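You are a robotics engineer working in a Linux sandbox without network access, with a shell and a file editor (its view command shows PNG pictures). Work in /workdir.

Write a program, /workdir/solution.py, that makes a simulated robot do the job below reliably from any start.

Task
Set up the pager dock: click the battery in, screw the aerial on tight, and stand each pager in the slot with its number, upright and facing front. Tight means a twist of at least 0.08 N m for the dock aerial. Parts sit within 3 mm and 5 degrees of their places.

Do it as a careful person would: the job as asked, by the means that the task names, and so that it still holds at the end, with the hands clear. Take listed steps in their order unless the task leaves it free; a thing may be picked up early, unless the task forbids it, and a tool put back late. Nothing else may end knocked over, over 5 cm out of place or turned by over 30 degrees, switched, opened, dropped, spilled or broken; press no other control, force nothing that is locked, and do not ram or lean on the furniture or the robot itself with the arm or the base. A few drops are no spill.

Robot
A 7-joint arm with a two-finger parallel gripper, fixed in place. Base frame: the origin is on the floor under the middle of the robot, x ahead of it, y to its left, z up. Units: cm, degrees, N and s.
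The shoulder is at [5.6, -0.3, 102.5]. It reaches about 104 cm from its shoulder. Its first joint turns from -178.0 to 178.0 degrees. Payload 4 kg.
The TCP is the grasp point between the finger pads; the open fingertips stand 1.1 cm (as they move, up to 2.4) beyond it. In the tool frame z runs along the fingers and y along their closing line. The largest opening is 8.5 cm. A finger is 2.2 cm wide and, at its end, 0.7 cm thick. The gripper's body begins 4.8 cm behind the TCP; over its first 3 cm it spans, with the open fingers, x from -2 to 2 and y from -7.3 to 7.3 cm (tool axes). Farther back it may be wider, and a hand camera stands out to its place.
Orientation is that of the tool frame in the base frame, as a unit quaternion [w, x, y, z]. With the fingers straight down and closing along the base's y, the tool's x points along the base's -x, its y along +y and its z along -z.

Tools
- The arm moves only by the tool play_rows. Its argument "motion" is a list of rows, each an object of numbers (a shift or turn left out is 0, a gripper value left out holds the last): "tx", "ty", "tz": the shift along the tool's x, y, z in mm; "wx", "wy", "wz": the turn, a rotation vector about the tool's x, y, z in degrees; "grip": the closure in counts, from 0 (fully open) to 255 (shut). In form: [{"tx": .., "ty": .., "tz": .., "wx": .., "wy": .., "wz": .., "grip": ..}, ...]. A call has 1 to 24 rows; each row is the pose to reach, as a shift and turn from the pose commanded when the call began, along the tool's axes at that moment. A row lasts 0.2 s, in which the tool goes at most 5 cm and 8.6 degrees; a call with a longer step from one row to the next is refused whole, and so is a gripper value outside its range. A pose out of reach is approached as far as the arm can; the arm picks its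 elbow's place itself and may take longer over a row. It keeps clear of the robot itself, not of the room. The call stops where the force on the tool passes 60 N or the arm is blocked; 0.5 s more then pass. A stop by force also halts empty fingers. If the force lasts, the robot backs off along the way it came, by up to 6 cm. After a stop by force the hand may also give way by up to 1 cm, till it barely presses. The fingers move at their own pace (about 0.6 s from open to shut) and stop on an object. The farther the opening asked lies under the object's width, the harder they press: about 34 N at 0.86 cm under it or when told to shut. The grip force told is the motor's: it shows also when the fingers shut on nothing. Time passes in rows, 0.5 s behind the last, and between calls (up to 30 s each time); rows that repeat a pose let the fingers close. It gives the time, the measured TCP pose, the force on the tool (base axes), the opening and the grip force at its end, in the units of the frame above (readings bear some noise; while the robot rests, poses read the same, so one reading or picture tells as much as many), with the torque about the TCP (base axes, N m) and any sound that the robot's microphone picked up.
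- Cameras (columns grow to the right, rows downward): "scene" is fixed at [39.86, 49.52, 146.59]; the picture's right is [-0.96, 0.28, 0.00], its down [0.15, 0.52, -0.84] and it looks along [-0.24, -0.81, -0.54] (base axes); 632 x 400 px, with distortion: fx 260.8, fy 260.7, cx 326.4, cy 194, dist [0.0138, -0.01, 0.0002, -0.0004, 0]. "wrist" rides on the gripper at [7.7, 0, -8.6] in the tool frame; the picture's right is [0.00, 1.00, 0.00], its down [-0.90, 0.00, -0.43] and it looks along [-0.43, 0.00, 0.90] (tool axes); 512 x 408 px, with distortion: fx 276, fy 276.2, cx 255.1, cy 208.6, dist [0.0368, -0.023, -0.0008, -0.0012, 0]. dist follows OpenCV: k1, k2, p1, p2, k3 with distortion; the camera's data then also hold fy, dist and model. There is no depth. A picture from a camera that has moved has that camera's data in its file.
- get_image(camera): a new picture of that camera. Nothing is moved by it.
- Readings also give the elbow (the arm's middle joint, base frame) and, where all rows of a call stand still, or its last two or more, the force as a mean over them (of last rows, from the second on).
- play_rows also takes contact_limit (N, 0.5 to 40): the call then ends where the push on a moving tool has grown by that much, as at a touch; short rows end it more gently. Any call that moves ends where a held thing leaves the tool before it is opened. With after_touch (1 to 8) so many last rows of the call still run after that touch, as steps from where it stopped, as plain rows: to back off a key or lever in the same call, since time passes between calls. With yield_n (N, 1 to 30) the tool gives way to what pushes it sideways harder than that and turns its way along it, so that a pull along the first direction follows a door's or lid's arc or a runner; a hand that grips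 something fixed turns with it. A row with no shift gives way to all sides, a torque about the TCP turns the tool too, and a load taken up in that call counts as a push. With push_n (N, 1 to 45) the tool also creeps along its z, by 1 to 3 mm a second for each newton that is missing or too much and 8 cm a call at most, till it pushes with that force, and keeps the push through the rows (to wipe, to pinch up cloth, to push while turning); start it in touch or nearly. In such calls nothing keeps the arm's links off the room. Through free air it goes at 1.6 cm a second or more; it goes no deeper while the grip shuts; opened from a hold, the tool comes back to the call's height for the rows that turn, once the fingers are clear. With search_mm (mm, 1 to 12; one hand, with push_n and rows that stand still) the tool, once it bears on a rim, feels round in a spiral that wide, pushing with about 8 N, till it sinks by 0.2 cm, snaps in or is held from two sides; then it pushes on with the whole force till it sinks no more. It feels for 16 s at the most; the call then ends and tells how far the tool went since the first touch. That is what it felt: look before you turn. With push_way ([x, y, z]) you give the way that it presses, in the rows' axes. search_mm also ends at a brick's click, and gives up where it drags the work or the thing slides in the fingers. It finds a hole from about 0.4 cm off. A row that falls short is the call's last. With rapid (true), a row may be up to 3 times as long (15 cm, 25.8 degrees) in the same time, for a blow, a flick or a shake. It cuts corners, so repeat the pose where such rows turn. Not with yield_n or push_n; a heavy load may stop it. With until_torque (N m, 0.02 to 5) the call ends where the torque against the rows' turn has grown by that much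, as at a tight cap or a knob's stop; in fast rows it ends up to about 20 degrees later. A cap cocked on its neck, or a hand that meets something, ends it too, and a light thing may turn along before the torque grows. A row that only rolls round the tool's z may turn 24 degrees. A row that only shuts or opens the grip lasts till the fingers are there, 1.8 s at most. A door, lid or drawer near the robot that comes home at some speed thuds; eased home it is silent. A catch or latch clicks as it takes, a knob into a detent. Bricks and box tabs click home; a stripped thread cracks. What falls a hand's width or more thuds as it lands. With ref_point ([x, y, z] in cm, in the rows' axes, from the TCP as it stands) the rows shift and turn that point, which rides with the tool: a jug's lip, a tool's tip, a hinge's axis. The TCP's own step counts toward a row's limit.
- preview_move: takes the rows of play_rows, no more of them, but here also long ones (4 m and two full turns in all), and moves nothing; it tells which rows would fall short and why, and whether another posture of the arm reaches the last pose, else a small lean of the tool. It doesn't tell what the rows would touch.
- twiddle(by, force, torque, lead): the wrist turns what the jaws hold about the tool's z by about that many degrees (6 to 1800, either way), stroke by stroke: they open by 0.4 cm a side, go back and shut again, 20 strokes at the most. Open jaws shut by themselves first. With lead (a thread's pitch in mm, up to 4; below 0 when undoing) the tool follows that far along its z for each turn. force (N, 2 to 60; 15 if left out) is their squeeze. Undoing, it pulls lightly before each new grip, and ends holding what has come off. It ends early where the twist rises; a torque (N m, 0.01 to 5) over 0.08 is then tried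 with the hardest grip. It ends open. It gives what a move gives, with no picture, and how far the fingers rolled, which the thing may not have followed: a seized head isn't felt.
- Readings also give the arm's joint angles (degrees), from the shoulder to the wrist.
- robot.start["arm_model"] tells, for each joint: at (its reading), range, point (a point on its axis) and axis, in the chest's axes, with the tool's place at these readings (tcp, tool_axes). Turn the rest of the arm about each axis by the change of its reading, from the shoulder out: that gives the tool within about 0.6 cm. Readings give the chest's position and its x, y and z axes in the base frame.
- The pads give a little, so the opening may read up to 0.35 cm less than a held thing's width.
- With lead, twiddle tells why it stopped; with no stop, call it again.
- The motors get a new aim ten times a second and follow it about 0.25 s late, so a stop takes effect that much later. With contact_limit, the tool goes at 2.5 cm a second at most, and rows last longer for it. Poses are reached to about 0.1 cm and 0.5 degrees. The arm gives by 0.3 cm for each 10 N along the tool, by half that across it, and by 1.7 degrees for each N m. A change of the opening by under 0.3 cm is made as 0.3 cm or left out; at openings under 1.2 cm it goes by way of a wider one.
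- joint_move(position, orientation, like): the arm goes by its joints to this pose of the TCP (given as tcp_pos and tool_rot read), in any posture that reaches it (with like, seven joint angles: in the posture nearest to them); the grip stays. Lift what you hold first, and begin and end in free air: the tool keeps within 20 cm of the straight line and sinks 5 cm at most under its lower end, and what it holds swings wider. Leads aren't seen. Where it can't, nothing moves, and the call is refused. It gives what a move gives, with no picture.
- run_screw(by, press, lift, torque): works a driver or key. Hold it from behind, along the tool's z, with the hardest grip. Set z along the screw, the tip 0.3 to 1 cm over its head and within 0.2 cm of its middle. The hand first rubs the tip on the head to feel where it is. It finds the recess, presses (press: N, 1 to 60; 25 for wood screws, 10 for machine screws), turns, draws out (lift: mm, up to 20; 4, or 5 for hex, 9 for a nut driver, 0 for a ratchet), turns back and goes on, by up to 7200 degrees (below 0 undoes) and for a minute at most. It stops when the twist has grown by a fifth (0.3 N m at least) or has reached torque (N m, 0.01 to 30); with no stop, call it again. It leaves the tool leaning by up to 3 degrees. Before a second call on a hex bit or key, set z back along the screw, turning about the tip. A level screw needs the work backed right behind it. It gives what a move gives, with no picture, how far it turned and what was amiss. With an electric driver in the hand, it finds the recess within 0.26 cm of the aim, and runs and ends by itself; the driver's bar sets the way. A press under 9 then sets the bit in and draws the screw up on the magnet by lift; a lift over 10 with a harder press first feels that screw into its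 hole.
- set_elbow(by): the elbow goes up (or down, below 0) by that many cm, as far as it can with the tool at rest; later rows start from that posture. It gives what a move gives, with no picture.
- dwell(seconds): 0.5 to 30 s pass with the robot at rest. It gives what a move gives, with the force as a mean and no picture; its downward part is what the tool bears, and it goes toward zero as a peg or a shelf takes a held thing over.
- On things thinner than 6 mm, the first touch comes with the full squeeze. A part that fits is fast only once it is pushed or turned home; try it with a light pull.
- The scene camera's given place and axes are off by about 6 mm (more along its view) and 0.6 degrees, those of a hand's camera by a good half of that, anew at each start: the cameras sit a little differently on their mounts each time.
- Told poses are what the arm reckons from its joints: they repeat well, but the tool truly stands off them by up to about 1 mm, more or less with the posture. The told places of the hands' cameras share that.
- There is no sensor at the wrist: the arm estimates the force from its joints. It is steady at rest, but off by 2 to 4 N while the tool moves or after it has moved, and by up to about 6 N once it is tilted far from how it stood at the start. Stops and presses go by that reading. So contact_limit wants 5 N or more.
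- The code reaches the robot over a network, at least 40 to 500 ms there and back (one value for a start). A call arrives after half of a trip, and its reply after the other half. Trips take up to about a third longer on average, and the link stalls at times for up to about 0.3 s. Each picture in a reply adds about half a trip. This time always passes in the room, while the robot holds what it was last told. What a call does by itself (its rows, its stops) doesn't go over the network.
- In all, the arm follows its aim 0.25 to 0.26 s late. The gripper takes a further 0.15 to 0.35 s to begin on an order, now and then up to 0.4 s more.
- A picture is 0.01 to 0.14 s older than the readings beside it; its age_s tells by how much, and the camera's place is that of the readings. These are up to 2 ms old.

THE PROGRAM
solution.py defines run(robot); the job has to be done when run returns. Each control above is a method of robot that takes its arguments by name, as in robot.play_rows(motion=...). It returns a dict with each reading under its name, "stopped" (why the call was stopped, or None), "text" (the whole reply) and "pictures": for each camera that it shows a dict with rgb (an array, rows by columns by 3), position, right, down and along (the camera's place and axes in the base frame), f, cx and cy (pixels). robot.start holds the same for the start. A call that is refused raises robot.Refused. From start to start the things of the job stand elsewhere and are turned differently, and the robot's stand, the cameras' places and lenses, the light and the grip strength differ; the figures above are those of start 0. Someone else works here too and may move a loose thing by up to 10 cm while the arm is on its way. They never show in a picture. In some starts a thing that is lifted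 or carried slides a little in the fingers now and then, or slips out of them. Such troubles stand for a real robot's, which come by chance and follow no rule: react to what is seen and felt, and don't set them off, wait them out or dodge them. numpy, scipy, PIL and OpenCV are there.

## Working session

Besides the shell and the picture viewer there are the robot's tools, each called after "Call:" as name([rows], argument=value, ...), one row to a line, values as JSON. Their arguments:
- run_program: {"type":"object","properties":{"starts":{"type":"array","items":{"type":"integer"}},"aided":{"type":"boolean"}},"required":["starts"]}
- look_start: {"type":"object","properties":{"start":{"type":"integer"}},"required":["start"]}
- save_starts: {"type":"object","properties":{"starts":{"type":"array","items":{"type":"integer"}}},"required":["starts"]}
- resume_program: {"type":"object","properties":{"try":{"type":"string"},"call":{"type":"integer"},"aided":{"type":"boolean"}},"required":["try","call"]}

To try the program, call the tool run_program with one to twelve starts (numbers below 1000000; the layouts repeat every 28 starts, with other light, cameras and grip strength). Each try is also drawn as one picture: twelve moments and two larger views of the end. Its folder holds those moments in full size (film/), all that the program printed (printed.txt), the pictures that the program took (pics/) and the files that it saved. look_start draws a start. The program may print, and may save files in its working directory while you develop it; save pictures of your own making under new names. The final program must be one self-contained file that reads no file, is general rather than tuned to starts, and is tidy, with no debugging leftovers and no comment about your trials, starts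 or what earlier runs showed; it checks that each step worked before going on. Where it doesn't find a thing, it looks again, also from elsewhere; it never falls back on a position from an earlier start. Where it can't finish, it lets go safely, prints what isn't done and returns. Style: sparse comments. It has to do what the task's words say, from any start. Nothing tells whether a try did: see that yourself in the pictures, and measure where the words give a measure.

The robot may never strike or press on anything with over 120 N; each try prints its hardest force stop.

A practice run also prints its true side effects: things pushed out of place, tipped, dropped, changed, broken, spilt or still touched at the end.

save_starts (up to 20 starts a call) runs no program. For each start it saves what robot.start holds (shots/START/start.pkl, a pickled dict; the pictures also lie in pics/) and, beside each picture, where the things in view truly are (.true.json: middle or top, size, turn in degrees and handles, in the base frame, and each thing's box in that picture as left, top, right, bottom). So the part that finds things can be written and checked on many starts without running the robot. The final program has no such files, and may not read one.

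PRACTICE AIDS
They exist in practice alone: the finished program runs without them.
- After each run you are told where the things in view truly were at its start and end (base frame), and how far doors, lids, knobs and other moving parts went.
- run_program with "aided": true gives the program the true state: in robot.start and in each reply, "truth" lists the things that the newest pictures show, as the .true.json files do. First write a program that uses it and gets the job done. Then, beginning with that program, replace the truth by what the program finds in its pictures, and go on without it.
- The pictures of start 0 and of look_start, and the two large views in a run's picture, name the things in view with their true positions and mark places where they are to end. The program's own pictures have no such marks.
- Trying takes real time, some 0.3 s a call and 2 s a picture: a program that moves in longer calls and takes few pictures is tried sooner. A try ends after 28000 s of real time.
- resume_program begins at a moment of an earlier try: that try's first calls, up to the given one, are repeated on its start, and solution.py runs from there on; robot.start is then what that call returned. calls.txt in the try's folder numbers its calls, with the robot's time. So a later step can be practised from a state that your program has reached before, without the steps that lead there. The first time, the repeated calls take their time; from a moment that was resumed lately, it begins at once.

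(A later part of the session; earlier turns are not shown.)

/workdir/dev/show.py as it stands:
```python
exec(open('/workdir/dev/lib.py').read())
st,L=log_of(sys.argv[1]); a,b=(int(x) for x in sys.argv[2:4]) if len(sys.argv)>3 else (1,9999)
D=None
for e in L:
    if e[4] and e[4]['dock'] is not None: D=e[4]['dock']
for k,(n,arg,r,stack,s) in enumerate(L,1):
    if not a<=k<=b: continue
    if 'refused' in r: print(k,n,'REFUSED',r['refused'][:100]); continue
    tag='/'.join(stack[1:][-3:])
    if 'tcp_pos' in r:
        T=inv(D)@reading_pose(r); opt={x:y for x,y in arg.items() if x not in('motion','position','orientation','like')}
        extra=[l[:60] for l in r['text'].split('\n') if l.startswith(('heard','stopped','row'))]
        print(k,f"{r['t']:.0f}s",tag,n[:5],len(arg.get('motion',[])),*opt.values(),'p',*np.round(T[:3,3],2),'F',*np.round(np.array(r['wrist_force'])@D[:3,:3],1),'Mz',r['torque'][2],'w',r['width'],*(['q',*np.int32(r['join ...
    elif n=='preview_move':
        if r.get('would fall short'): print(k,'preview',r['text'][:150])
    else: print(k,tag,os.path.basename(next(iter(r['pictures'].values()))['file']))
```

```bash
cd /workdir; cat /tmp/plan_all.txt; head -120 runs/016_start25/log.txt | cut -c1-130
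```

```text
6 b:12>12 a: !!found no way S7/10 4:25>65 8:25>65 3:25>65 7:25>65 2:15>15@-12,-15 30>60 6:30>60 1:0>0@4,-19 40>50 5:0>0@19,-17 40>50 30s
7 b:12>12 a: !!found no way S7/10 4:25>65 8:25>65 3:25>65 7:25>65 2:0>0@-19,-16 30>60 6:0>0@-27,-8 30>60 1:35>55 5:0>0@16,-14 35>55 31s
14 b:12>12 a: !!found no way S7/10 4:25>65 8:25>65 3:25>65 7:30>60 2:0>0@-14,-17 25>65 6:30>60 1:30>60 5:0>0@15,-14 40>50 45s
24 b:12>12 a: !!found no way S7/10 4:25>65 8:25>65 3:25>65 7:25>65 2:15>15@-8,-17 30>60 6:30>60 1:0>0@2,-19 40>50 5:0>0@16,-8 40>50 37s
26 b:12>12 a: !!found no way S7/20 4:25>65 8:25>65 3:25>65 7:25>65 2:0>0@-7,-19 25>65 6:0>0@-19,-15 25>65 1:25>65 5:0>0@13,-15 30>60 26s
2 b:32>32 a:30>30 S7/30 4:25>65 8:25>65 3:25>65 7:25>65 2:15>15@-12,-20 25>65 6:25>65 1:25>65 5:15>15@14,-14 25>65 11s
16 b:12>12 a:15>15 S7/10 4:25>65 8:25>65 3:25>65 7:25>65 2:0>0@-11,-16 30>60 6:30>60 1:0>0@0,-20 55>35 5:0>0@13,-16 35>55 16s
17 b:22>22 a:15>15 S7/20 4:25>65 8:25>65 3:25>65 7:25>65 2:15>15@-10,-19 25>65 6:25>65 1:30>60 5:0>0@12,-17 30>60 10s
1 b:12>12 a: !!found no way S7/10 4:25>65 8:25>65 3:25>65 7:25>65 2:15>15@-15,-18 30>60 6:30>60 1:0>0@3,-21 40>50 5:0>0@18,-6 35>55 28s
18 b:12>12 a: !!found no way S7/20 4:25>65 8:25>65 3:25>65 7:25>65 2:15>15@-9,-18 25>65 6:25>65 1:25>65 5:0>0@13,-16 30>60 31s
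34 b:12>12 a: !!found no way S7/10 4:25>65 8:25>65 3:25>65 7:25>65 2:15>15@-12,-15 30>60 6:30>60 1:0>0@4,-19 40>50 5:0>0@19,-17 40>50 52s
35 b:12>12 a: !!found no way S7/10 4:25>65 8:25>65 3:25>65 7:25>65 2:0>0@-19,-16 30>60 6:0>0@-27,-8 30>60 1:35>55 5:0>0@16,-14 35>55 60s
42 b:12>12 a: !!no room for  S7/10 4:25>65 8:25>65 3:25>65 7:30>60 2:0>0@-14,-17 25>65 6:30>60 1:30>60 5:0>0@15,-14 40>50 9s
52 b:12>12 a: !!found no way S7/10 4:25>65 8:25>65 3:25>65 7:25>65 2:15>15@-8,-17 30>60 6:30>60 1:0>0@2,-19 40>50 5:0>0@16,-8 40>50 26s
54 b:12>12 a: !!found no way S7/20 4:25>65 8:25>65 3:25>65 7:25>65 2:0>0@-7,-19 25>65 6:0>0@-17,-17 25>65 1:25>65 5:0>0@13,-15 30>60 43s
0 b:12>12 a:30>30 S7/20 4:25>65 8:25>65 3:25>65 7:25>65 2:15>15@-18,-16 25>65 6:0>0@-24,-10 25>65 1:25>65 5:0>0@14,-16 30>60 16s
4 b:32>32 a:15>15 S7/20 4:25>65 8:25>65 3:25>65 7:25>65 2:0>0@-10,-16 25>65 6:0>0@-19,-16 25>65 1:25>65 5:0>0@16,-19 25>65 16s
21 b:22>22 a:30>30 S7/30 4:25>65 8:25>65 3:25>65 7:25>65 2:0>0@-12,-18 25>65 6:25>65 1:25>65 5:0>0@16,-18 25>65 12s
12 b:0>0 a:0>0 S7/0 4:30>60 8:25>65 3:35>55 7:35>55 2:15>15@-12,-18 40>50 6:0>0@-23,-11 40>50 1:0>0@2,-20 55>35 5:0>0@17,-5 55>35 20s
29 move battery True [[0.0, 0.0, -1.0], [0.0, 0.0, 1.8]]
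35 sight [-0.09 -0.1  -0.08] 0.67
37 sight [ 0.03 -0.03  0.31] 0.53
37 TROUBLE the battery isn't where it was
46 move battery True [[0.0, 0.0, -1.0], [0.0, 0.0, 2.1]]
50 sight [-0.07 -0.02  0.51] 0.85
52 sight [-0.01 -0.01 -0.16] 0.78
56 hold [-0.15 -0.02 -0.2   0.05 -0.49 -0.01] 0.97
59 hold [ 0.01 -0.01  0.01 -0.09  0.36 -0.23] 1.0
61 hold [ 0.01 -0.    0.01 -0.14 -0.32 -0.12] 1.0
64 touch (0, 0) 0.48
65 in -0.19
70 dock [ 0.04  0.03 -0.06] 0.65
70 seat [ 0.01  0.01 -0.15  0.12 -0.52 -0.  ] 1.0
70 move aerial True [[0.1, -0.2, -1.0], [-0.2, 0.3, 2.9]]
75 sight [-0.07 -0.09  0.  ] 0.89
77 sight [-0.02 -0.03  0.  ] 0.6
81 hold [-0.01  0.02 -0.02 -0.07 -0.06 -0.  ] 0.84
83 TROUBLE no way to the place for the aerial
105 move aerial True [[0.1, -0.2, -1.0], [-0.2, 0.3, 2.9]]
110 sight [-0.03 -0.02  0.  ] 0.98
112 sight [ 0.   -0.02  0.  ] 0.57
116 hold [ 0.    0.01 -0.02 -0.19 -0.1   0.  ] 0.97
118 TROUBLE no way to the place for the aerial
142 move aerial True [[0.1, -0.2, -1.0], [-0.2, 0.3, 2.9]]
147 sight [ 0.   -0.06  0.  ] 1.0
149 sight [0.   0.01 0.  ] 0.65
153 hold [-0.03  0.01 -0.03 -0.07 -0.08 -0.  ] 0.96
155 TROUBLE no way to the place for the aerial
179 move aerial True [[0.0, -0.5, -0.9], [0.0, 0.6, 3.0]]
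183 sight [ 0.01 -0.12  0.  ] 1.0
185 sight [-0.05 -0.01  0.  ] 0.58
189 hold [-0.04  0.12  0.15  0.08  0.26 -0.01] 0.94
193 hold [ 0.    0.    0.12  0.34 -0.02  0.01] 1.0
195 hold [ 0.01  0.01  0.19  0.48 -0.09  0.01] 1.0
197 touch (0, 0) 0.56
199 hold [0.   0.02 0.03 0.84 0.07 0.02] 0.97
202 touch (0, 0) 0.55
204 hold [ 0.02 -0.01 -0.03  0.39 -0.2  -0.02] 0.97
207 touch (0, 0.13) 0.54
209 hold [-0.01  0.02 -0.04  0.22  0.04  0.  ] 1.0
212 touch (0, -0.13) 0.49
214 hold [-0.01 -0.03 -0.1   0.15  0.06  0.04] 1.0
217 touch (0.12, 0) 0.41
219 hold [ 0.    0.   -0.01 -0.03  0.05 -0.  ] 1.0
222 touch (-0.12, 0) 0.41
224 hold [-0.    0.    0.01  0.04 -0.17 -0.  ] 1.0
227 touch (0, 0.26) 0.78
229 hold [-0.    0.   -0.05  0.03  0.   -0.  ] 0.97
232 touch (0, -0.26) 0.34
234 hold [-0.   -0.02  0.02 -0.05 -0.04 -0.  ] 0.96
236 touch (0.15, 0.15) 0.75
238 hold [ 0.01  0.01 -0.01  0.06  0.   -0.  ] 0.97
241 touch (-0.15, -0.15) 0.72
243 hold [-0.   -0.    0.02 -0.01  0.07  0.  ] 0.97
245 touch (0.15, -0.15) 0.38
247 hold [ 0.01  0.01  0.02  0.02 -0.17  0.  ] 1.0
250 touch (-0.15, 0.15) 0.77
251 TROUBLE the aerial doesn't go into its place
265 move aerial True [[0.3, -0.0, -1.0], [-0.3, 0.0, 2.9]]
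269 sight [-0.01  0.03  0.  ] 0.78
271 sight [-0.  0.  0.] 0.69
275 hold [ 0.02 -0.04  0.01  0.06  0.04 -0.  ] 1.0
279 hold [-0.   -0.01 -0.    0.01 -0.07  0.  ] 1.0
282 hold [-1.01  0.01  1.13  0.02 -0.69  0.  ] 0.67
285 hold [ -0.74  -0.03   1.01  -0.05 -14.85   0.02] 0.8
285 TROUBLE the aerial has slid too far in the fingers
302 move aerial True [[0.1, -0.2, -1.0], [-0.2, 0.3, 2.9]]
308 sight [ 0.   -0.01  0.  ] 1.0
310 sight [-0.   -0.01  0.  ] 0.64
314 hold [-0.02  0.01 -0.03 -0.21 -0.14 -0.  ] 0.98
319 hold [-0.   -0.    0.01  0.15  0.08  0.  ] 1.0
322 hold [ -0.81   1.38   1.95 -14.98  -8.57  -0.01] 0.89
322 TROUBLE the aerial has slid too far in the fingers
347 move aerial True [[0.3, -0.0, -1.0], [-0.3, 0.0, 2.9]]
352 sight [-0.02  0.05  0.  ] 0.75
354 sight [ 0.02 -0.02  0.  ] 0.68
358 hold [-0.   -0.02  0.    0.03  0.06 -0.  ] 1.0
362 hold [-0.01 -0.    0.    0.01  0.15 -0.  ] 1.0
364 hold [ -1.56  -0.     1.9   -0.02 -18.12   0.05] 0.82
364 TROUBLE the aerial has slid too far in the fingers
379 move pager 4 True [[0.0, -0.5, -0.9], [0.0, 2.0, 1.9]]
383 sight [-0.01 -0.09 -0.15] 0.76
385 sight [-0.02  0.03  0.12] 0.71
389 hold [ 0.02 -0.15 -0.04 -0.56  0.04 -0.08] 0.77
392 hold [ 0.   -0.52 -0.09 -0.6   0.01  0.29] 0.7
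394 hold [ 0.01 -0.02 -0.01 -0.04 -0.07  0.1 ] 0.71
396 touch (0, 0) 1.42
397 in -0.01
402 dock [ 0.03 -0.15 -0.56] 0.81
402 seat [ 0.04  0.04 -0.08 -0.43  0.09  0.  ] 0.78
402 move pager 8 True [[0.0, -0.4, -0.9], [0.0, 3.4, 1.9]]
405 sight [ 0.03 -0.06 -0.18] 0.76
407 sight [-0.    0.05  0.02] 0.71
411 hold [ 0.05 -0.22 -0.03 -0.68  0.08 -0.25] 0.75
415 hold [-0.   -0.04 -0.03  0.04  0.05 -0.09] 0.79
418 hold [-0.    0.02  0.01  0.05 -0.03  0.09] 0.74
420 touch (0, 0) -0.19
420 in -0.19
426 dock [ 0.01  0.   -0.01] 0.82
426 seat [-0.03  0.04 -0.07 -0.6   0.11  0.  ] 0.72
426 move pager 3 True [[0.0, -0.5, -0.9], [0.0, 3.5, 1.9]]
430 sight [ 0.03 -0.05  0.03] 0.73
432 sight [ 0.02 -0.02 -0.09] 0.72
436 hold [-0.01 -0.22 -0.05 -0.63  0.15 -0.21] 0.81
450 TROUBLE no way to the place for the pager 3
464 move pager 3 True [[0.0, -0.5, -0.9], [0.0, 3.5, 1.9]]
469 sight [ 0.02 -0.05 -0.23] 0.72
471 sight [ 0.01 -0.02  0.02] 0.71
475 hold [-0.05 -0.24 -0.05 -0.73  0.22 -0.14] 0.77
489 TROUBLE no way to the place for the pager 3
503 move pager 3 True [[0.0, -0.5, -0.9], [0.0, 3.5, 1.9]]
508 sight [ 0.03 -0.09 -0.19] 0.72
510 sight [0.02 0.02 0.06] 0.72
514 hold [-0.02 -0.23 -0.06 -0.64  0.11  0.03] 0.79
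528 TROUBLE no way to the place for the pager 3
542 move pager 3 True [[0.0, -0.5, -0.9], [0.0, 3.5, 1.9]]
547 sight [ 0.01 -0.11 -0.15] 0.73
549 sight [-0.    0.05  0.07] 0.71
553 hold [-0.01 -0.22 -0.08 -0.55 -0.01  0.22] 0.84
```

```bash
cd /workdir && python dev/show.py 016 80 86 q | cut -c1-250; python dev/show.py 016 189 203 | cut -c1-150; python dev/show.py 016 436 451 q | cut -c1-230; grep -A9 "move pager 2" runs/016_start25/log.txt | head -12
```

```text
80 133s pick/rise/glide play_ 4 p -20.15 -3.37 6.48 F -0.6 -1.3 2.1 Mz -0.23 w 2.21 q 28 70 112 87 -71 96 -173
81 pick/check_hold/look 1000_wrist.png
82 preview would fall short: row 1 (row 1: joint 6, 7 at its end (1 is at the shoulder); short by 2.4 cm and 0.0 degrees; another posture of the arm reaches the 
83 preview would fall short: row 1 (row 1: joint 6, 7 at its end (1 is at the shoulder); short by 2.4 cm and 0.0 degrees; another posture of the arm reaches the 
85 136s travel/follow/glide play_ 5 p -20.11 -3.32 6.98 F -1.6 -2.1 0.4 Mz 0.06 w 2.21 q 28 69 112 87 -71 96 -173
86 137s withdraw/travel/follow set_e 0 12 p -20.13 -3.33 7.0 F -0.3 -3.0 0.0 Mz 0.0 w 2.21 q 29 65 107 87 -67 91 -175
189 pick/check_hold/look 1072_wrist.png
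191 291s travel/follow/glide play_ 24 p 3.63 6.8 25.5 F 1.5 -2.6 -0.2 Mz 0.19 w 2.15
192 294s travel/follow/glide play_ 10 p 5.46 7.45 8.66 F -0.2 -4.7 0.9 Mz 0.0 w 2.15
193 carry/check_hold/look 1077_wrist.png
194 295s line_up/settle/glide play_ 3 p 5.4 7.45 6.57 F 0.5 -4.8 1.6 Mz 0.21 w 2.15
195 insert/check_hold/look 1079_wrist.png
196 296s line_up/settle/glide play_ 1 p 5.39 7.45 6.41 F -0.4 -3.8 1.8 Mz 0.25 w 2.15
197 298s insert/lower/glide play_ 9 7 p 5.41 7.4 5.99 F 1.5 -4.3 2.3 Mz 0.27 w 2.15 stopped in row 7: the force on the tool changed by as much a
198 299s insert/rise/glide play_ 1 p 5.41 7.48 6.6 F 0.9 -3.2 2.1 Mz 0.1 w 2.15
199 insert/check_hold/look 1083_wrist.png
200 300s line_up/settle/glide play_ 1 p 5.4 7.29 6.12 F 3.1 -1.5 0.8 Mz 0.4 w 2.15
201 301s line_up/settle/glide play_ 1 p 5.5 7.41 6.35 F 2.6 -1.5 0.3 Mz 0.22 w 2.15
202 303s insert/lower/glide play_ 9 7 p 5.41 7.34 5.95 F 2.1 -2.0 2.4 Mz 0.33 w 2.15 stopped in row 6: the force on the tool changed by as much a
203 305s insert/rise/glide play_ 1 p 5.38 7.39 6.12 F 1.4 -3.0 2.1 Mz 0.09 w 2.15
436 pick/check_hold/look 1319_wrist.png
437 preview would fall short: row 1 (row 1: joint 1, 6 at its end (1 is at the shoulder); short by 6.8 cm and 1.0 degrees; another posture of the arm reaches the 
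438 672s travel/follow/glide play_ 9 p -13.93 -14.85 8.98 F -0.5 -0.4 -1.4 Mz -0.07 w 4.49 q -175 -53 -107 68 140 -118 -159
439 673s carry/travel/follow set_e 0 12 p -13.94 -14.86 8.95 F -0.5 -0.6 -1.3 Mz -0.06 w 4.49 q -175 -53 -107 68 140 -118 -159
440 674s travel/follow/glide play_ 11 p -13.97 -15.04 9.83 F 1.1 1.3 -1.7 Mz -0.25 w 4.49 q -175 -51 -109 67 142 -117 -160
441 675s carry/travel/follow set_e 0 12 p -13.99 -15.04 9.8 F 1.0 1.4 -1.7 Mz -0.24 w 4.49 q -175 -51 -109 67 142 -117 -160
442 676s travel/follow/glide play_ 15 p -14.0 -15.26 10.7 F 1.1 0.4 -1.0 Mz -0.19 w 4.49 q -175 -49 -110 67 143 -117 -161
443 677s carry/travel/follow set_e 0 12 p -13.98 -15.23 10.69 F 0.9 0.5 -1.1 Mz -0.18 w 4.49 q -175 -49 -110 67 143 -117 -161
444 preview would fall short: row 1 (row 1: joint 1, 6 at its end (1 is at the shoulder); short by 3.1 cm and 0.0 degrees; another posture of the arm reaches the 
445 678s travel/follow/glide play_ 8 p -13.96 -15.4 11.59 F 0.4 -0.1 -0.9 Mz -0.07 w 4.49 q -175 -48 -112 67 144 -117 -163
446 679s travel/travel/follow set_e 0 12 p -13.95 -15.4 11.57 F 0.3 -0.1 -0.9 Mz -0.06 w 4.49 q -175 -48 -112 67 144 -117 -163
447 680s travel/follow/glide play_ 12 p -13.97 -15.57 12.43 F 0.6 -0.8 -1.3 Mz -0.16 w 4.49 q -175 -46 -113 66 146 -117 -164
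448 680s travel/travel/follow set_e 0 12 p -13.97 -15.56 12.41 F 0.6 -0.8 -1.2 Mz -0.17 w 4.49 q -175 -46 -113 66 146 -117 -164
449 681s travel/follow/glide play_ 16 p -14.06 -15.78 13.28 F -1.1 -0.6 -1.3 Mz -0.02 w 4.49 q -175 -45 -114 66 147 -117 -165
450 682s travel/travel/follow set_e 0 12 p -14.04 -15.76 13.27 F -1.2 -0.6 -1.4 Mz -0.01 w 4.49 q -175 -45 -114 66 147 -117 -165
694 move pager 2 False [[0.0, 0.3, -1.0], [0.0, -2.8, 1.9]]
698 sight [ 0.15 -0.03 -0.04] 0.86
700 sight [ 0.02  0.03 -0.08] 0.86
704 hold [-0.   -0.06  0.    0.48 -0.01  0.02] 0.79
708 hold [ 0.    0.   -0.02  0.52  0.05 -0.02] 0.78
712 hold [ 0.    0.    0.02  0.27  0.05 -0.03] 0.81
712 TROUBLE something is in the way of the pager 2
728 move pager 2 False [[0.0, 0.3, -1.0], [0.0, -2.8, 1.9]]
733 sight [ 0.04  0.01 -0.13] 0.87
735 sight [-0.03  0.01  0.07] 0.86
739 hold [ 0.01 -0.03 -0.03  0.05 -0.06  0.04] 0.83
743 hold [ 0.    0.01 -0.18 -2.16  0.05  0.03] 0.81
```

```bash
cd /workdir && ls && wc -l src/*.py dev/*.py && cat src/a_geom.py src/b_arm.py
```

```text
dev
pics
runs
shots
solution.py
src
start0
tab.py
   120 src/a_geom.py
   101 src/b_arm.py
   165 src/c_view.py
   126 src/d_parts.py
   249 src/e_find.py
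    92 src/f_robot.py
   235 src/g_world.py
   445 src/h_job.py
    38 dev/arm0.py
    39 dev/base0.py
    17 dev/cam.py
    47 dev/collect.py
    51 dev/fitdock.py
    41 dev/fitfing.py
    56 dev/kin.py
    77 dev/lib.py
     8 dev/mont.py
    34 dev/plan_all.py
    16 dev/show.py
    14 dev/stands.py
    19 dev/t.py
    28 dev/tail.py
    18 dev/x1.py
     4 dev/x2.py
    34 dev/x3.py
    21 dev/x4.py
     9 dev/x5.py
  2104 total
"""Sets up the pager dock: battery, aerial, then the eight pagers. Units: cm, degrees, N."""
import copy
import functools
import itertools
from collections import namedtuple

import cv2
import numpy as np
from scipy import ndimage
from scipy.optimize import linear_sum_assignment
from scipy.spatial import cKDTree
from scipy.spatial.transform import Rotation

UP = np.array([0.0, 0.0, 1.0])


class Trouble(Exception):
    """A step didn't work."""


class Cramped(Trouble):
    """The fingers don't fit round a part where it lies."""


# ---------------------------------------------------------------- poses

def pose(R=np.eye(3), p=(0, 0, 0)):
    T = np.eye(4)
    T[:3, :3], T[:3, 3] = R, p
    return T


def shift(x=0.0, y=0.0, z=0.0):
    return pose(p=(x, y, z))


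def turn(x=0.0, y=0.0, z=0.0):
    return pose(Rotation.from_rotvec([x, y, z], degrees=True).as_matrix())


def nudge(v):
    """The pose of a shift (cm) and a rotation vector (degrees)."""
    return shift(*v[:3]) @ turn(*v[3:6])


def offset(A, B):
    """The shift and rotation vector that take A to B, in A's axes."""
    D = inv(A) @ B
    return np.r_[D[:3, 3], Rotation.from_matrix(D[:3, :3]).as_rotvec(degrees=True)]


def apart(A, B):
    v = offset(A, B)
    return np.linalg.norm(v[:3]), np.linalg.norm(v[3:])


def inv(T):
    return np.linalg.inv(T)


def apply(T, X):
    return np.asarray(X, float) @ np.swapaxes(T[..., :3, :3], -1, -2) + (T[:3, 3] if T.ndim == 2 else T[..., None, :3, 3])


def raised(T, h):
    return shift(z=h) @ T


def heading(v):
    return np.degrees(np.arctan2(v[1], v[0]))


def wrap(a):
    return (a + 180) % 360 - 180


def unit(v):
    return v / np.maximum(np.linalg.norm(v, axis=-1, keepdims=True), 1e-9)


def box(x, y, z):
    """A box from its three ranges, as its pose and half sizes."""
    r = np.array([x, y, z], float)
    return shift(*r.mean(1)), np.abs(r[:, 1] - r[:, 0]) / 2


def placed(T, boxes):
    return [(T @ B, h) for B, h in boxes]


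def skin(boxes, step):
    """Points on the faces of boxes."""
    out = []
    for B, h in boxes:
        g = np.stack(np.meshgrid(*[np.linspace(-a, a, int(np.ceil(2 * a / step)) + 1) for a in h]), -1).reshape(-1, 3)
        out.append(apply(B, g[(np.abs(g) > h - 1e-6).any(1)]))
    return np.concatenate(out)


def box_distance(X, boxes):
    d = np.full(X.shape[:-1], np.inf)
    for B, h in boxes:
        e = np.abs((X - B[:3, 3]) @ B[:3, :3]) - h
        d = np.minimum(d, np.sqrt((np.maximum(e, 0) ** 2).sum(-1)) + np.minimum(e.max(-1), 0))
    return d


def hidden(eye, X, boxes):
    """Which points lie behind any of the boxes, seen from the eye."""
    out = np.zeros(len(X), bool)
    for B, h in boxes:
        o = (eye - B[:3, 3]) @ B[:3, :3]
        d = (X - eye) @ B[:3, :3]
        d = np.where(np.abs(d) < 1e-9, 1e-9, d)
        a, b = (-h - o) / d, (h - o) / d
        near, far = np.minimum(a, b).max(1), np.maximum(a, b).min(1)
        out |= (near < far) & (far > 0) & (near < 1)
    return out


# ---------------------------------------------------------------- the arm and its hand

FULL_OPEN = 8.5
HAND_DOWN = pose([[0, 1, 0], [1, 0, 0], [0, 0, -1]])  # fingers down, closing along x, camera towards +y
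HAND_BODY = [box((-2, 2), (-4.3, 4.3), (-8, -4.8)), box((-3.8, 3.8), (-4.3, 4.3), (-16, -8)),
             box((3.8, 10.2), (-2.3, 2.3), (-12.6, -10)), box((6.4, 9.4), (-2.3, 2.3), (-10, -8.1)),
             box((-5.5, -3.8), (-2, 2), (-12.4, -8.3)), box((3.8, 8.2), (-4.8, 4.8), (-18, -14.5))]


def tip_reach(width):
    """How far the fingertips stand beyond the TCP."""
    return 1.1 + 0.93 * (np.sqrt(5.715 ** 2 - (width / 2 - 0.5) ** 2) - 4.31)


def finger_boxes(width):
    w, t = width / 2, tip_reach(width)
    return [box((-1.1, 1.1), (s * w, s * (w + thick)), (t - a, t - b))
            for s in (-1, 1) for thick, a, b in ((0.75, 0.8, 0), (1.4, 4.2, 0.8))]


def knuckle_boxes(width):
    w, t = width / 2, tip_reach(width)
    return [b for s in (-1, 1) for b in (box((-2, 2), (s * max(w - 1, 0), s * (w + 3.1)), (-4.8, t - 4.2)),
                                         box((-1.7, 1.7), (s * 4.3, s * max(w + 3.1, 6.6)), (-9.5, -4.8)))]


class Kinematics:
    SWIVELS = np.array([0, 12, -12, 25, -25, 40, -40, 60, -60])

    def __init__(self, start):
        model, C = start["arm_model"], np.array(start["chest axes"]).T
        self.zero = np.array(model["at"])
        self.low, self.high = np.array(model["range"]).T
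        self.points = np.array(model["point"]) @ C.T + start["chest position"]
        self.axes = unit(np.array(model["axis"]) @ C.T)
        self.tool = pose(Rotation.from_matrix(C @ np.array(model["tool_axes"]).T).as_matrix(),
                         C @ model["tcp"] + start["chest position"])
        self.shoulder = self.points[1]
        self.wrist = apply(inv(self.tool), self.points[5]) * UP

    def forward(self, q):
        """Tool poses, joint places and joint axes for rows of joint angles."""
        q = np.atleast_2d(q)
        R, t = np.tile(np.eye(3), (len(q), 1, 1)), np.zeros((len(q), 3))
        P, A = np.empty((2, len(q), 7, 3))
        for i, a in enumerate(np.radians(q - self.zero).T):
            P[:, i], A[:, i] = R @ self.points[i] + t, R @ self.axes[i]
            K = np.cross(np.eye(3), self.axes[i])
            R = R @ (np.eye(3) + np.sin(a)[:, None, None] * K + (1 - np.cos(a))[:, None, None] * (K @ K))
            t = P[:, i] - R @ self.points[i]
        T = np.tile(np.eye(4), (len(q), 1, 1))
        T[:, :3, :3], T[:, :3, 3] = R, t
        return T @ self.tool, P, A

    def postures(self, T):
        """Elbow-up joint angles for each pose, and how awkward each is (inf: out of reach)."""
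        T = np.repeat(np.reshape(T, (-1, 4, 4)), len(self.SWIVELS), 0)
        goal = T[:, :3, :3] @ self.wrist + T[:, :3, 3]
        q = np.zeros((len(T), 7))
        q[:, 0], q[:, 1], q[:, 3] = heading((goal - self.points[0]).T), 15, 90
        q[:, 2] = np.resize(self.SWIVELS, len(T))
        free = [0, 1, 3]
        for _ in range(10):
            T0, P, A = self.forward(q)
            miss = goal - P[:, 5]
            J = np.cross(A[:, free], P[:, 5:6] - P[:, free])
            step = np.linalg.solve(J @ J.transpose(0, 2, 1) + 2 * np.eye(3), J @ miss[..., None])[..., 0]
            q[:, free] += np.clip(np.degrees(step), -25, 25)
            q[:, 3] = np.clip(q[:, 3], 5, 170)
        T0, P, A = self.forward(q)
        B = np.stack([np.cross(A[:, 5], A[:, 4]), A[:, 5], A[:, 4]], -1)
        M = B.transpose(0, 2, 1) @ T[:, :3, :3] @ T0[:, :3, :3].transpose(0, 2, 1) @ B
        q[:, 4:] = np.degrees([np.arctan2(M[:, 1, 2], M[:, 0, 2]), np.arccos(np.clip(M[:, 2, 2], -1, 1)),
                               np.arctan2(M[:, 2, 1], -M[:, 2, 0])]).T
        q = wrap(np.stack([q, q * [1, 1, 1, 1, 1, -1, 1] + [0, 0, 0, 0, 180, 0, 180]], 1))
        room = np.minimum(q - self.low, self.high - q)
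        cost = (np.abs(q[..., 2]) / 60 + np.abs(q[..., 4]) / 150 + np.maximum(0, 1 - np.abs(q[..., 5]) / 22) * 2
                + (np.maximum(0, 1 - room / [20, 20, 20, 12, 30, 15, 25]) ** 2).sum(-1) * 3
                + np.maximum(0, 1 - q[..., 3] / 35) * 3)
        cost[(room.min(-1) < 3) | (np.linalg.norm(goal - P[:, 5], axis=1) > 0.2)[:, None]] = np.inf
        n = 2 * len(self.SWIVELS)
        return q.reshape(-1, n, 7), cost.reshape(-1, n)

    def near(self, T, q):
        """The joint angles nearest to q that put the tool at T."""
        for _ in range(20):
            (now,), (P,), (A,) = self.forward(q)
            v = offset(now, T)
            miss = np.r_[now[:3, :3] @ v[:3], 20 * now[:3, :3] @ np.radians(v[3:])]
            J = np.c_[np.cross(A, now[:3, 3] - P), 20 * A].T
            q = q + np.clip(np.degrees(J.T @ np.linalg.solve(J @ J.T + np.eye(6), miss)), -10, 10)
        return q

    def links(self, q):
        """Tool poses, and points along the middle of the arm's links."""
        T, P, _ = self.forward(q)
        flange = T[:, :3, 3] - 17 * T[:, :3, 2]
        spans = ((P[:, 1], P[:, 3], 8), (P[:, 3], P[:, 5], 8), (P[:, 5], flange, 5))
        return T, np.concatenate([np.linspace(a, b, n, axis=1) for a, b, n in spans], 1)
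```

```bash
cd /workdir && cat src/c_view.py src/d_parts.py
```

```text
# ---------------------------------------------------------------- pictures and edge fitting

GREY, RED, BLUE, YELLOW = range(4)
CHANNELS = np.array([[0.3, 0.5, 0.2], [1, -1, 0], [-1, 0, 1], [0.5, 0.5, -1]], np.float32)


class View:
    """A picture with its camera's pose, and the boxes (the hand) that stand in its way."""

    def __init__(self, picture, mount=np.eye(4), blockers=(), tool=None):
        self.rgb = np.asarray(picture["rgb"])[..., :3]
        self.told = pose(np.array([picture["right"], picture["down"], picture["along"]]).T, picture["position"])
        self.cam, self.blockers, self.tool = self.told @ mount, list(blockers), tool
        self.K = np.array([[picture["f"], 0, picture["cx"]], [0, picture.get("fy", picture["f"]), picture["cy"]], [0, 0, 1]])
        self.dist = np.array(picture.get("dist", np.zeros(5)), float)
        level = np.percentile(self.rgb[::4, ::4, 1], 75) + 5
        self.colour = cv2.GaussianBlur(self.rgb.astype(np.float32) / np.float32(level), (0, 0), 0.6)
        self.layers, self.pagers = self.colour @ CHANNELS.T, None

    @property
    def eye(self):
        return self.cam[:3, 3]

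    def unblocked(self):
        twin = copy.copy(self)
        twin.blockers = []
        return twin

    def project(self, X, cam=None):
        cam = self.cam if cam is None else cam
        Y = (X - cam[:3, 3]) @ cam[:3, :3]
        x, y = np.clip(np.moveaxis(Y[..., :2] / np.maximum(Y[..., 2:], 1e-3), -1, 0), -1.6, 1.6)
        k1, k2, p1, p2, k3 = self.dist
        r = np.minimum(x * x + y * y, 2.2)
        g = 1 + r * (k1 + r * (k2 + r * k3))
        uv = np.stack([x * g + 2 * p1 * x * y + p2 * (r + 2 * x * x), y * g + p1 * (r + 2 * y * y) + 2 * p2 * x * y], -1)
        return np.where(Y[..., 2:] > 1, uv * np.diag(self.K)[:2] + self.K[:2, 2], -999.0)

    def rays(self, uv):
        xy = cv2.undistortPoints(np.reshape(uv, (-1, 1, 2)).astype(float), self.K, self.dist)[:, 0]
        return unit(np.c_[xy, np.ones(len(xy))] @ self.cam[:3, :3].T)

    def on_level(self, uv, z):
        d = self.rays(uv)
        return self.eye + d * (z - self.eye[2]) / np.minimum(d[:, 2:], -1e-3)

    def inside(self, uv, margin=2):
        return ((uv >= margin) & (uv <= np.array(self.rgb.shape[1::-1]) - 1 - margin)).all(-1)

    def sees(self, X, others=()):
        return self.inside(self.project(X)) & ~hidden(self.eye, X, self.blockers + list(others))

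    def sample(self, image, uv):
        uv = uv.astype(np.float32)
        return cv2.remap(image, uv[..., 0], uv[..., 1], cv2.INTER_LINEAR, borderMode=cv2.BORDER_REPLICATE)

    def patch(self, T, xs, ys, image=None):
        """The picture laid flat on the x-y plane of T."""
        X = np.stack([*np.meshgrid(xs, ys), np.zeros((len(ys), len(xs)))], -1)
        return self.sample(self.layers if image is None else image, self.project(apply(T, X)))


def outline(corners, channel, sign, step=0.3, inset=0.2):
    """Edge samples round a polygon; the channel is higher (sign 1) or lower (sign -1) within."""
    corners, rows = np.array(corners, float), []
    for a, b in zip(corners, np.roll(corners, -1, 0)):
        t, length = unit(b - a), np.linalg.norm(b - a)
        inward = corners.mean(0) - a
        inward = sign * unit(inward - t * (inward @ t))
        for s in np.linspace(inset, length - inset, max(2, int(length / step))):
            rows.append(np.r_[a + s * t, t, inward, channel])
    return np.array(rows)


def rectangle(x, y, z):
    return [(x[0], y[0], z), (x[1], y[0], z), (x[1], y[1], z), (x[0], y[1], z)]


def ring(radius, z, n, phase=0.0):
    a = np.radians(phase + np.arange(n) * 360 / n)
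    return np.c_[radius * np.cos(a), radius * np.sin(a), np.full(n, z)]


class Shape:
    """Printed edges (marks), and edges (rims) that show only where the solids stand out from what is behind."""

    def __init__(self, marks=None, rims=None, solids=(), sign=-1):
        self.marks, self.rims = [np.zeros((0, 10)) if e is None else e for e in (marks, rims)]
        self.edges, self.solids, self.sign = np.r_[self.marks, self.rims], list(solids), sign

    def visible(self, view, T, others):
        """The indices of the edge samples to be seen, with their pixels and normals towards the high side."""
        E = self.edges
        X = apply(T, E[:, :3])
        uv = view.project(X)
        along = unit(view.project(X + 0.05 * E[:, 3:6] @ T[:3, :3].T) - uv)
        normal = along[:, ::-1] * [1, -1]
        side = ((view.project(X + 0.05 * E[:, 6:9] @ T[:3, :3].T) - uv) * normal).sum(1)
        solids = placed(T, self.solids)
        keep = view.inside(uv, 4) & ~hidden(view.eye, X + 0.12 * unit(view.eye - X), solids + view.blockers + list(others))
        rim = np.flatnonzero(keep & (np.arange(len(E)) >= len(self.marks)))
        if len(rim):
            beside = uv[rim] + np.array([0.4, 2, -0.4, -2])[:, None, None] * normal[rim]
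            alike = solids + (list(others) if self.sign < 0 else [])
            solid = hidden(view.eye, view.eye + 500 * view.rays(beside), alike).reshape(2, 2, -1).sum(1)
            side[rim] = self.sign * np.fix((solid[0] - solid[1]) / 2)
        index = np.flatnonzero(keep & (side != 0))
        return index, uv[index], normal[index] * np.sign(side[index])[:, None]


def match_edges(view, shape, T, reach, others=()):
    """For each edge sample in view: its index, the pixel of the picture's edge, its normal and its strength."""
    index, uv, normal = shape.visible(view, T, others)
    if not len(index):
        return index, uv, normal, np.zeros(0)
    s = np.arange(-reach - 1.5, reach + 1.6, 0.5)
    rows = np.arange(len(index))
    line = uv[:, None] + s[:, None] * normal[:, None]
    profile = sum(view.sample(view.layers, line + k * (normal[:, ::-1] * [1, -1])[:, None]) for k in (-1, 0, 1)) / 3
    profile = profile[rows, :, shape.edges[index, 9].astype(int)]
    slope, s = profile[:, 4:] - profile[:, :-4], s[2:-2]
    peak = (slope[:, 1:-1] >= slope[:, :-2]) & (slope[:, 1:-1] > slope[:, 2:])
    merit = np.sqrt(np.maximum(slope[:, 1:-1], 0)) * peak * (1 - 0.5 * (s[1:-1] / reach) ** 2)
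    k = merit.argmax(1) + 1
    a, b, c = slope[rows, k - 1], slope[rows, k], slope[rows, k + 1]
    at = s[k] + 0.5 * np.clip(0.5 * (c - a) / np.maximum(2 * b - a - c, 1e-6), -1, 1)
    return index, uv + at[:, None] * normal, normal, np.where(merit.max(1) > 0, b, 0)


def fit(jobs, slack, reaches, bloom=0.0):
    """Fits parameters so that shapes meet the pictures' edges.

    A job is (view, shape, other solids, function from the parameters to the shape's and the camera's pose).
    Bloom is how far (pixels) blur may shift a shape's edges towards their dark side.
    Gives the parameters and the share of the edge samples that then agree.
    """
    shapes = list({id(job[1]): job[1] for job in jobs}.values()) if bloom else []
    n, share = len(slack), 0.0
    v, slack = np.zeros(n), np.r_[slack, [bloom] * len(shapes)]
    for reach in reaches:
        found = []
        for view, shape, others, poses in jobs:
            T, cam = poses(v)
            index, uv, normal, strength = match_edges(view, shape, view.cam @ inv(cam) @ T, reach, others)
            found.append((view, poses, shape.edges[index, :3], uv, normal, np.clip(strength / 0.05 - 0.5, 0, 1)))
        trust = np.concatenate([f[-1] for f in found])
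        if trust.sum() < 8:
            return v, 0.0

        def misses(v):
            return np.concatenate([((view.project(apply(poses(v)[0], X), poses(v)[1]) - uv) * normal).sum(1)
                                   for view, poses, X, uv, normal, _ in found])

        r = misses(v)
        J = np.stack([(misses(v + e) - r) / 0.01 for e in 0.01 * np.eye(n)]
                     + [np.repeat([job[1] is s for job in jobs], [len(f[-1]) for f in found]) for s in shapes], 1)
        step, prior = np.zeros(len(slack)), np.r_[v, np.zeros(len(shapes))] / slack ** 2
        for scale in np.geomspace(reach, max(reach / 5, 0.45), 6):
            w = trust / (1 + ((r + J @ step) / scale) ** 2) ** 2
            step = np.linalg.solve(J.T @ (J * w[:, None]) + np.diag(slack ** -2), -J.T @ (w * r) - prior)
        v = v + step[:n]
        share = float(np.mean((np.abs(r + J @ step) < 1.0) * trust))
    return v, share


# ---------------------------------------------------------------- the parts' shapes

PLATE_TOP, SLEEVE_TOP, BAY_TOP, STUD_TOP = 2.2, 4.4, 2.9, 3.4
THREAD = (2.95, 2.55)  # the height of the aerial's foot where the thread takes, and when it is home
SLOTS = {n + 1: (3.6 if n >= 4 else -3.6, -7.78 + 3.4 * (n % 4)) for n in range(8)}
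BAY, STUD = (-3.0, 7.54), (5.5, 7.73)
DOCK_BOXES = [box((-9, 9), (-10, 10), (0, PLATE_TOP)), box((-6.2, -1), (-8.85, 3.5), (0, SLEEVE_TOP)),
              box((1, 6.2), (-8.85, 3.5), (0, SLEEVE_TOP)), box((-6.1, 0.1), (5.4, 9.7), (0, BAY_TOP)),
              box((5.1, 5.9), (7.3, 8.1), (0, STUD_TOP))]
PAGER_BOXES = [box((-2.25, 2.25), (-4.6, 4.6), (-0.75, 0.75))]  # y towards the top end, z out of the face
BATTERY_BOXES = [box((-2.75, 2.75), (-1.75, 1.75), (-1.1, 1.1))]  # x along the lettering
AERIAL_BOXES = [box((-1.05, 1.05), (-1.05, 1.05), (0, 2)), box((-0.5, 0.5), (-0.5, 0.5), (2, 7))]
AERIAL_LYING = shift(z=1.09) @ turn(x=-97)  # on its side, the tip towards +y
LABEL = np.array(rectangle((-1.65, 1.65), (-0.27, 3.08), 0.75))
RED_BAR = np.array(rectangle((-1.83, 1.83), (3.48, 4.16), 0.75))
CAP = np.array([(-2.21, 2.21), (4.3, 4.56), (-0.71, 0.71)])
DIGITS = """
....:++... ..::+++:.. ..:+++:... ...:++++.. .:++++++.. ...:+++:.. .:++++++:. ..::+++...
...:##+... ..+####+:. .:+####+.. ...+###+.. .:#####+.. ..+####+.. .:######:. ..+####+..
..:###+... .:##++##:. .:##++##.. ...+###+.. .:##+:::.. .:+#++##:. .:+++###:. .:##++##:.
..:+##+... .:##::##+. .:#+::##:. ..:####+.. .:##:::... .:##::++:. ....:+#+.. .:##::##:.
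....+#+... .:#+::##:. ..::.+##:. ..:#++#+.. .:##+++:.. .:##:.::.. ....:##+.. .:##::##:.
....+#+... .:::::##:. ....+##+.. ..+#:+#+.. .:#####+.. .:##+++:.. ....+##:.. .:+####+..
....+#+... ....:+#+:. ....+##+.. ..+#:+#+.. .:++:+##:. .:#####+:. ...:+#+... ..+####+..
....+#+... ....:##:.. ....:+#+:. .:#+:+#+.. ..::.:##:. .:##++##:. ...:##:... .:##++##:.
....+#+... ...:##+... .:::.:##:. .:#+.+#+.. .:::.:##:. .:##::##:. ...+##:... .:##::##:.
....+#+... ..:+#+.... .+#+::##:. .+##+###:. .:#+::##:. .:##::##+. ...+#+.... .:##::##:.
....+#+:.. ..+##:.... .:#+::##:. .+######+. .:##::##:. .:##::##:. ..:##+.... .:##::##:.
....+#+... .:###+++:. .:##++#+:. .::::+##:. .:##+##+:. .:+##+##:. ..:##:.... .:######:.
....+#+... .:######:. .:+####:.. .....+#+.. ..+####:.. ..+####+.. ..+##:.... ..+####+..
....:++... .:::++++:. ..::+::... .....:+:.. ...::::... ...::::... ..:+:..... ...:++:...
"""


def standardised(a):
    a = np.ravel(a) - np.mean(a)
    return a / (np.linalg.norm(a) + 1e-6)


DIGIT_INK = np.array([standardised([".:+#".index(c) for row in DIGITS.split()[n::8] for c in row]) for n in range(8)])


def rim(corners, channel=GREY, step=0.5):
    return outline(corners, channel, 0, step, inset=0.3)


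def dock_shape():
    rims, solids = [], []
    for (x, y), a, b, wall, top in ([(c, 2.58, 1.06, 0.27, SLEEVE_TOP) for c in SLOTS.values()]
                                    + [(BAY, 3.12, 2.12, 0.31, BAY_TOP)]):
        z = (PLATE_TOP, top)
        for s in (-1, 1):
            solids += [box((x + s * a, x + s * (a - wall)), (y - b, y + b), z),
                       box((x - a, x + a), (y + s * b, y + s * (b - wall)), z)]
        rims += [rim(rectangle((x - a + w, x + a - w), (y - b + w, y + b - w), h)) for w in (0, wall) for h in z]
    return Shape(outline(ring(0.77, 2.45, 6, 30) + [*STUD, 0], YELLOW, 1), np.concatenate(rims), solids)


def block_rims(half, channel, step):
    x, y, z = half
    sides = [[(-x, s, -z), (x, s, -z), (x, s, z), (-x, s, z)] for s in (-y, y)]
    rims = np.concatenate([rim(c, channel, step) for c in sides + [rectangle((-x, x), (-y, y), s) for s in (-z, z)]])
    return np.unique(np.round(rims[:, :3], 3), axis=0, return_index=True)[1], rims


def block_shape(boxes, channel, sign, rounding, marks=None):
    index, rims = block_rims(boxes[0][1] - rounding, channel, 0.3)
    return Shape(marks, rims[index], [(boxes[0][0], boxes[0][1] - rounding)], sign)


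def finger_shape():
    rows = []
    for s in (-1, 1):
        y = s * (FULL_OPEN / 2 + 0.043)
        rows += [(-1.1, y, z, 0, 0, 1, -1, 0, 0, GREY) for z in np.linspace(-2.4, 0.5, 20)]
        rows += [(x, y, 1.16, 1, 0, 0, 0, 0, 1, GREY) for x in np.linspace(-0.5, 0.5, 10)]
        rows += [(0.865, y + s * k, 1.16, 0, 1, 0, 0, 0, 1, GREY) for k in np.linspace(0.2, 0.55, 6)]
    return Shape(np.array(rows))


def aerial_shape(view, T):
    """The aerial's outline as this view sees it."""
    eye = apply(inv(T), view.eye)
    facing, rows = heading(eye), []

    def add(r, z, angle, limb):
        out = np.array([np.cos(np.radians(angle)), np.sin(np.radians(angle)), 0])
        rows.append(np.r_[r * out + z * UP, UP if limb else np.cross(UP, out), out, GREY])

    for r, z in [(1.08, z) for z in np.arange(0.2, 1.9, 0.2)] + [(0.63 - 0.034 * z, z) for z in np.arange(2.3, 6.7, 0.2)]:
        for s in (-1, 1):
            add(r, z, facing + s * np.degrees(np.arccos(min(r / np.hypot(*eye[:2]), 1))), True)
    for r, z, top in ((1.08, 0, False), (1.08, 2, True), (0.38, 6.95, True)):
        far = (eye[2] > z) == top
        for a in np.linspace(-72, 72, 13 if r > 1 else 5):
            add(r, z, facing + a + 180 * far, False)
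    E = np.array(rows)
    beyond = eye + 3 * (E[:, :3] - eye)
    on_base = E[:, 2] < 2.01
    covered = np.where(on_base, hidden(eye, beyond, [(AERIAL_BOXES[1][0], AERIAL_BOXES[1][1] + [0.2, 0.2, -0.1])]),
                       hidden(eye, beyond, [(AERIAL_BOXES[0][0], AERIAL_BOXES[0][1] + 0.15)]))
    return Shape(E[~covered])


def pager_shape(view, T):
    """The pager's print and the outline of its red cap; also that of its body where the face is turned away."""
    eye, rows = apply(inv(T), view.eye), []
    for axis, side in ((0, 0), (0, 1), (1, 1), (2, 0), (2, 1)):
        if (eye[axis] - CAP[axis, side]) * (2 * side - 1) > 0.3:
            face = np.roll(rectangle(CAP[axis - 2], CAP[axis - 1], CAP[axis, side]), axis + 1, 1)
            rows.append(outline(face, RED, 1, 0.25, 0.15))
    rows = np.concatenate(rows + [PAGER_FACE.marks])
    _, index, count = np.unique(np.round(rows[:, :3], 2), axis=0, return_index=True, return_counts=True)
    return Shape(rows[index[count == 1]], PAGER_BLOCK.rims if eye[2] < 0 or abs(T[2, 0]) > 0.7 else None, PAGER_BLOCK.solids)


DOCK = dock_shape()
FINGERS = finger_shape()
BATTERY = block_shape(BATTERY_BOXES, BLUE, 1, 0.02)
PAGER_FACE = Shape(np.concatenate(
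    [outline(LABEL, GREY, 1, 0.2), outline(RED_BAR, RED, 1, 0.25)]
    + [outline(rectangle((s * 0.5, s * 0.93), (-4.4, -3.8), 0.75), YELLOW, 1, 0.15, 0.13) for s in (-1, 1)]),
    solids=PAGER_BOXES)
PAGER_BLOCK = block_shape(PAGER_BOXES, GREY, -1, 0.05)
```

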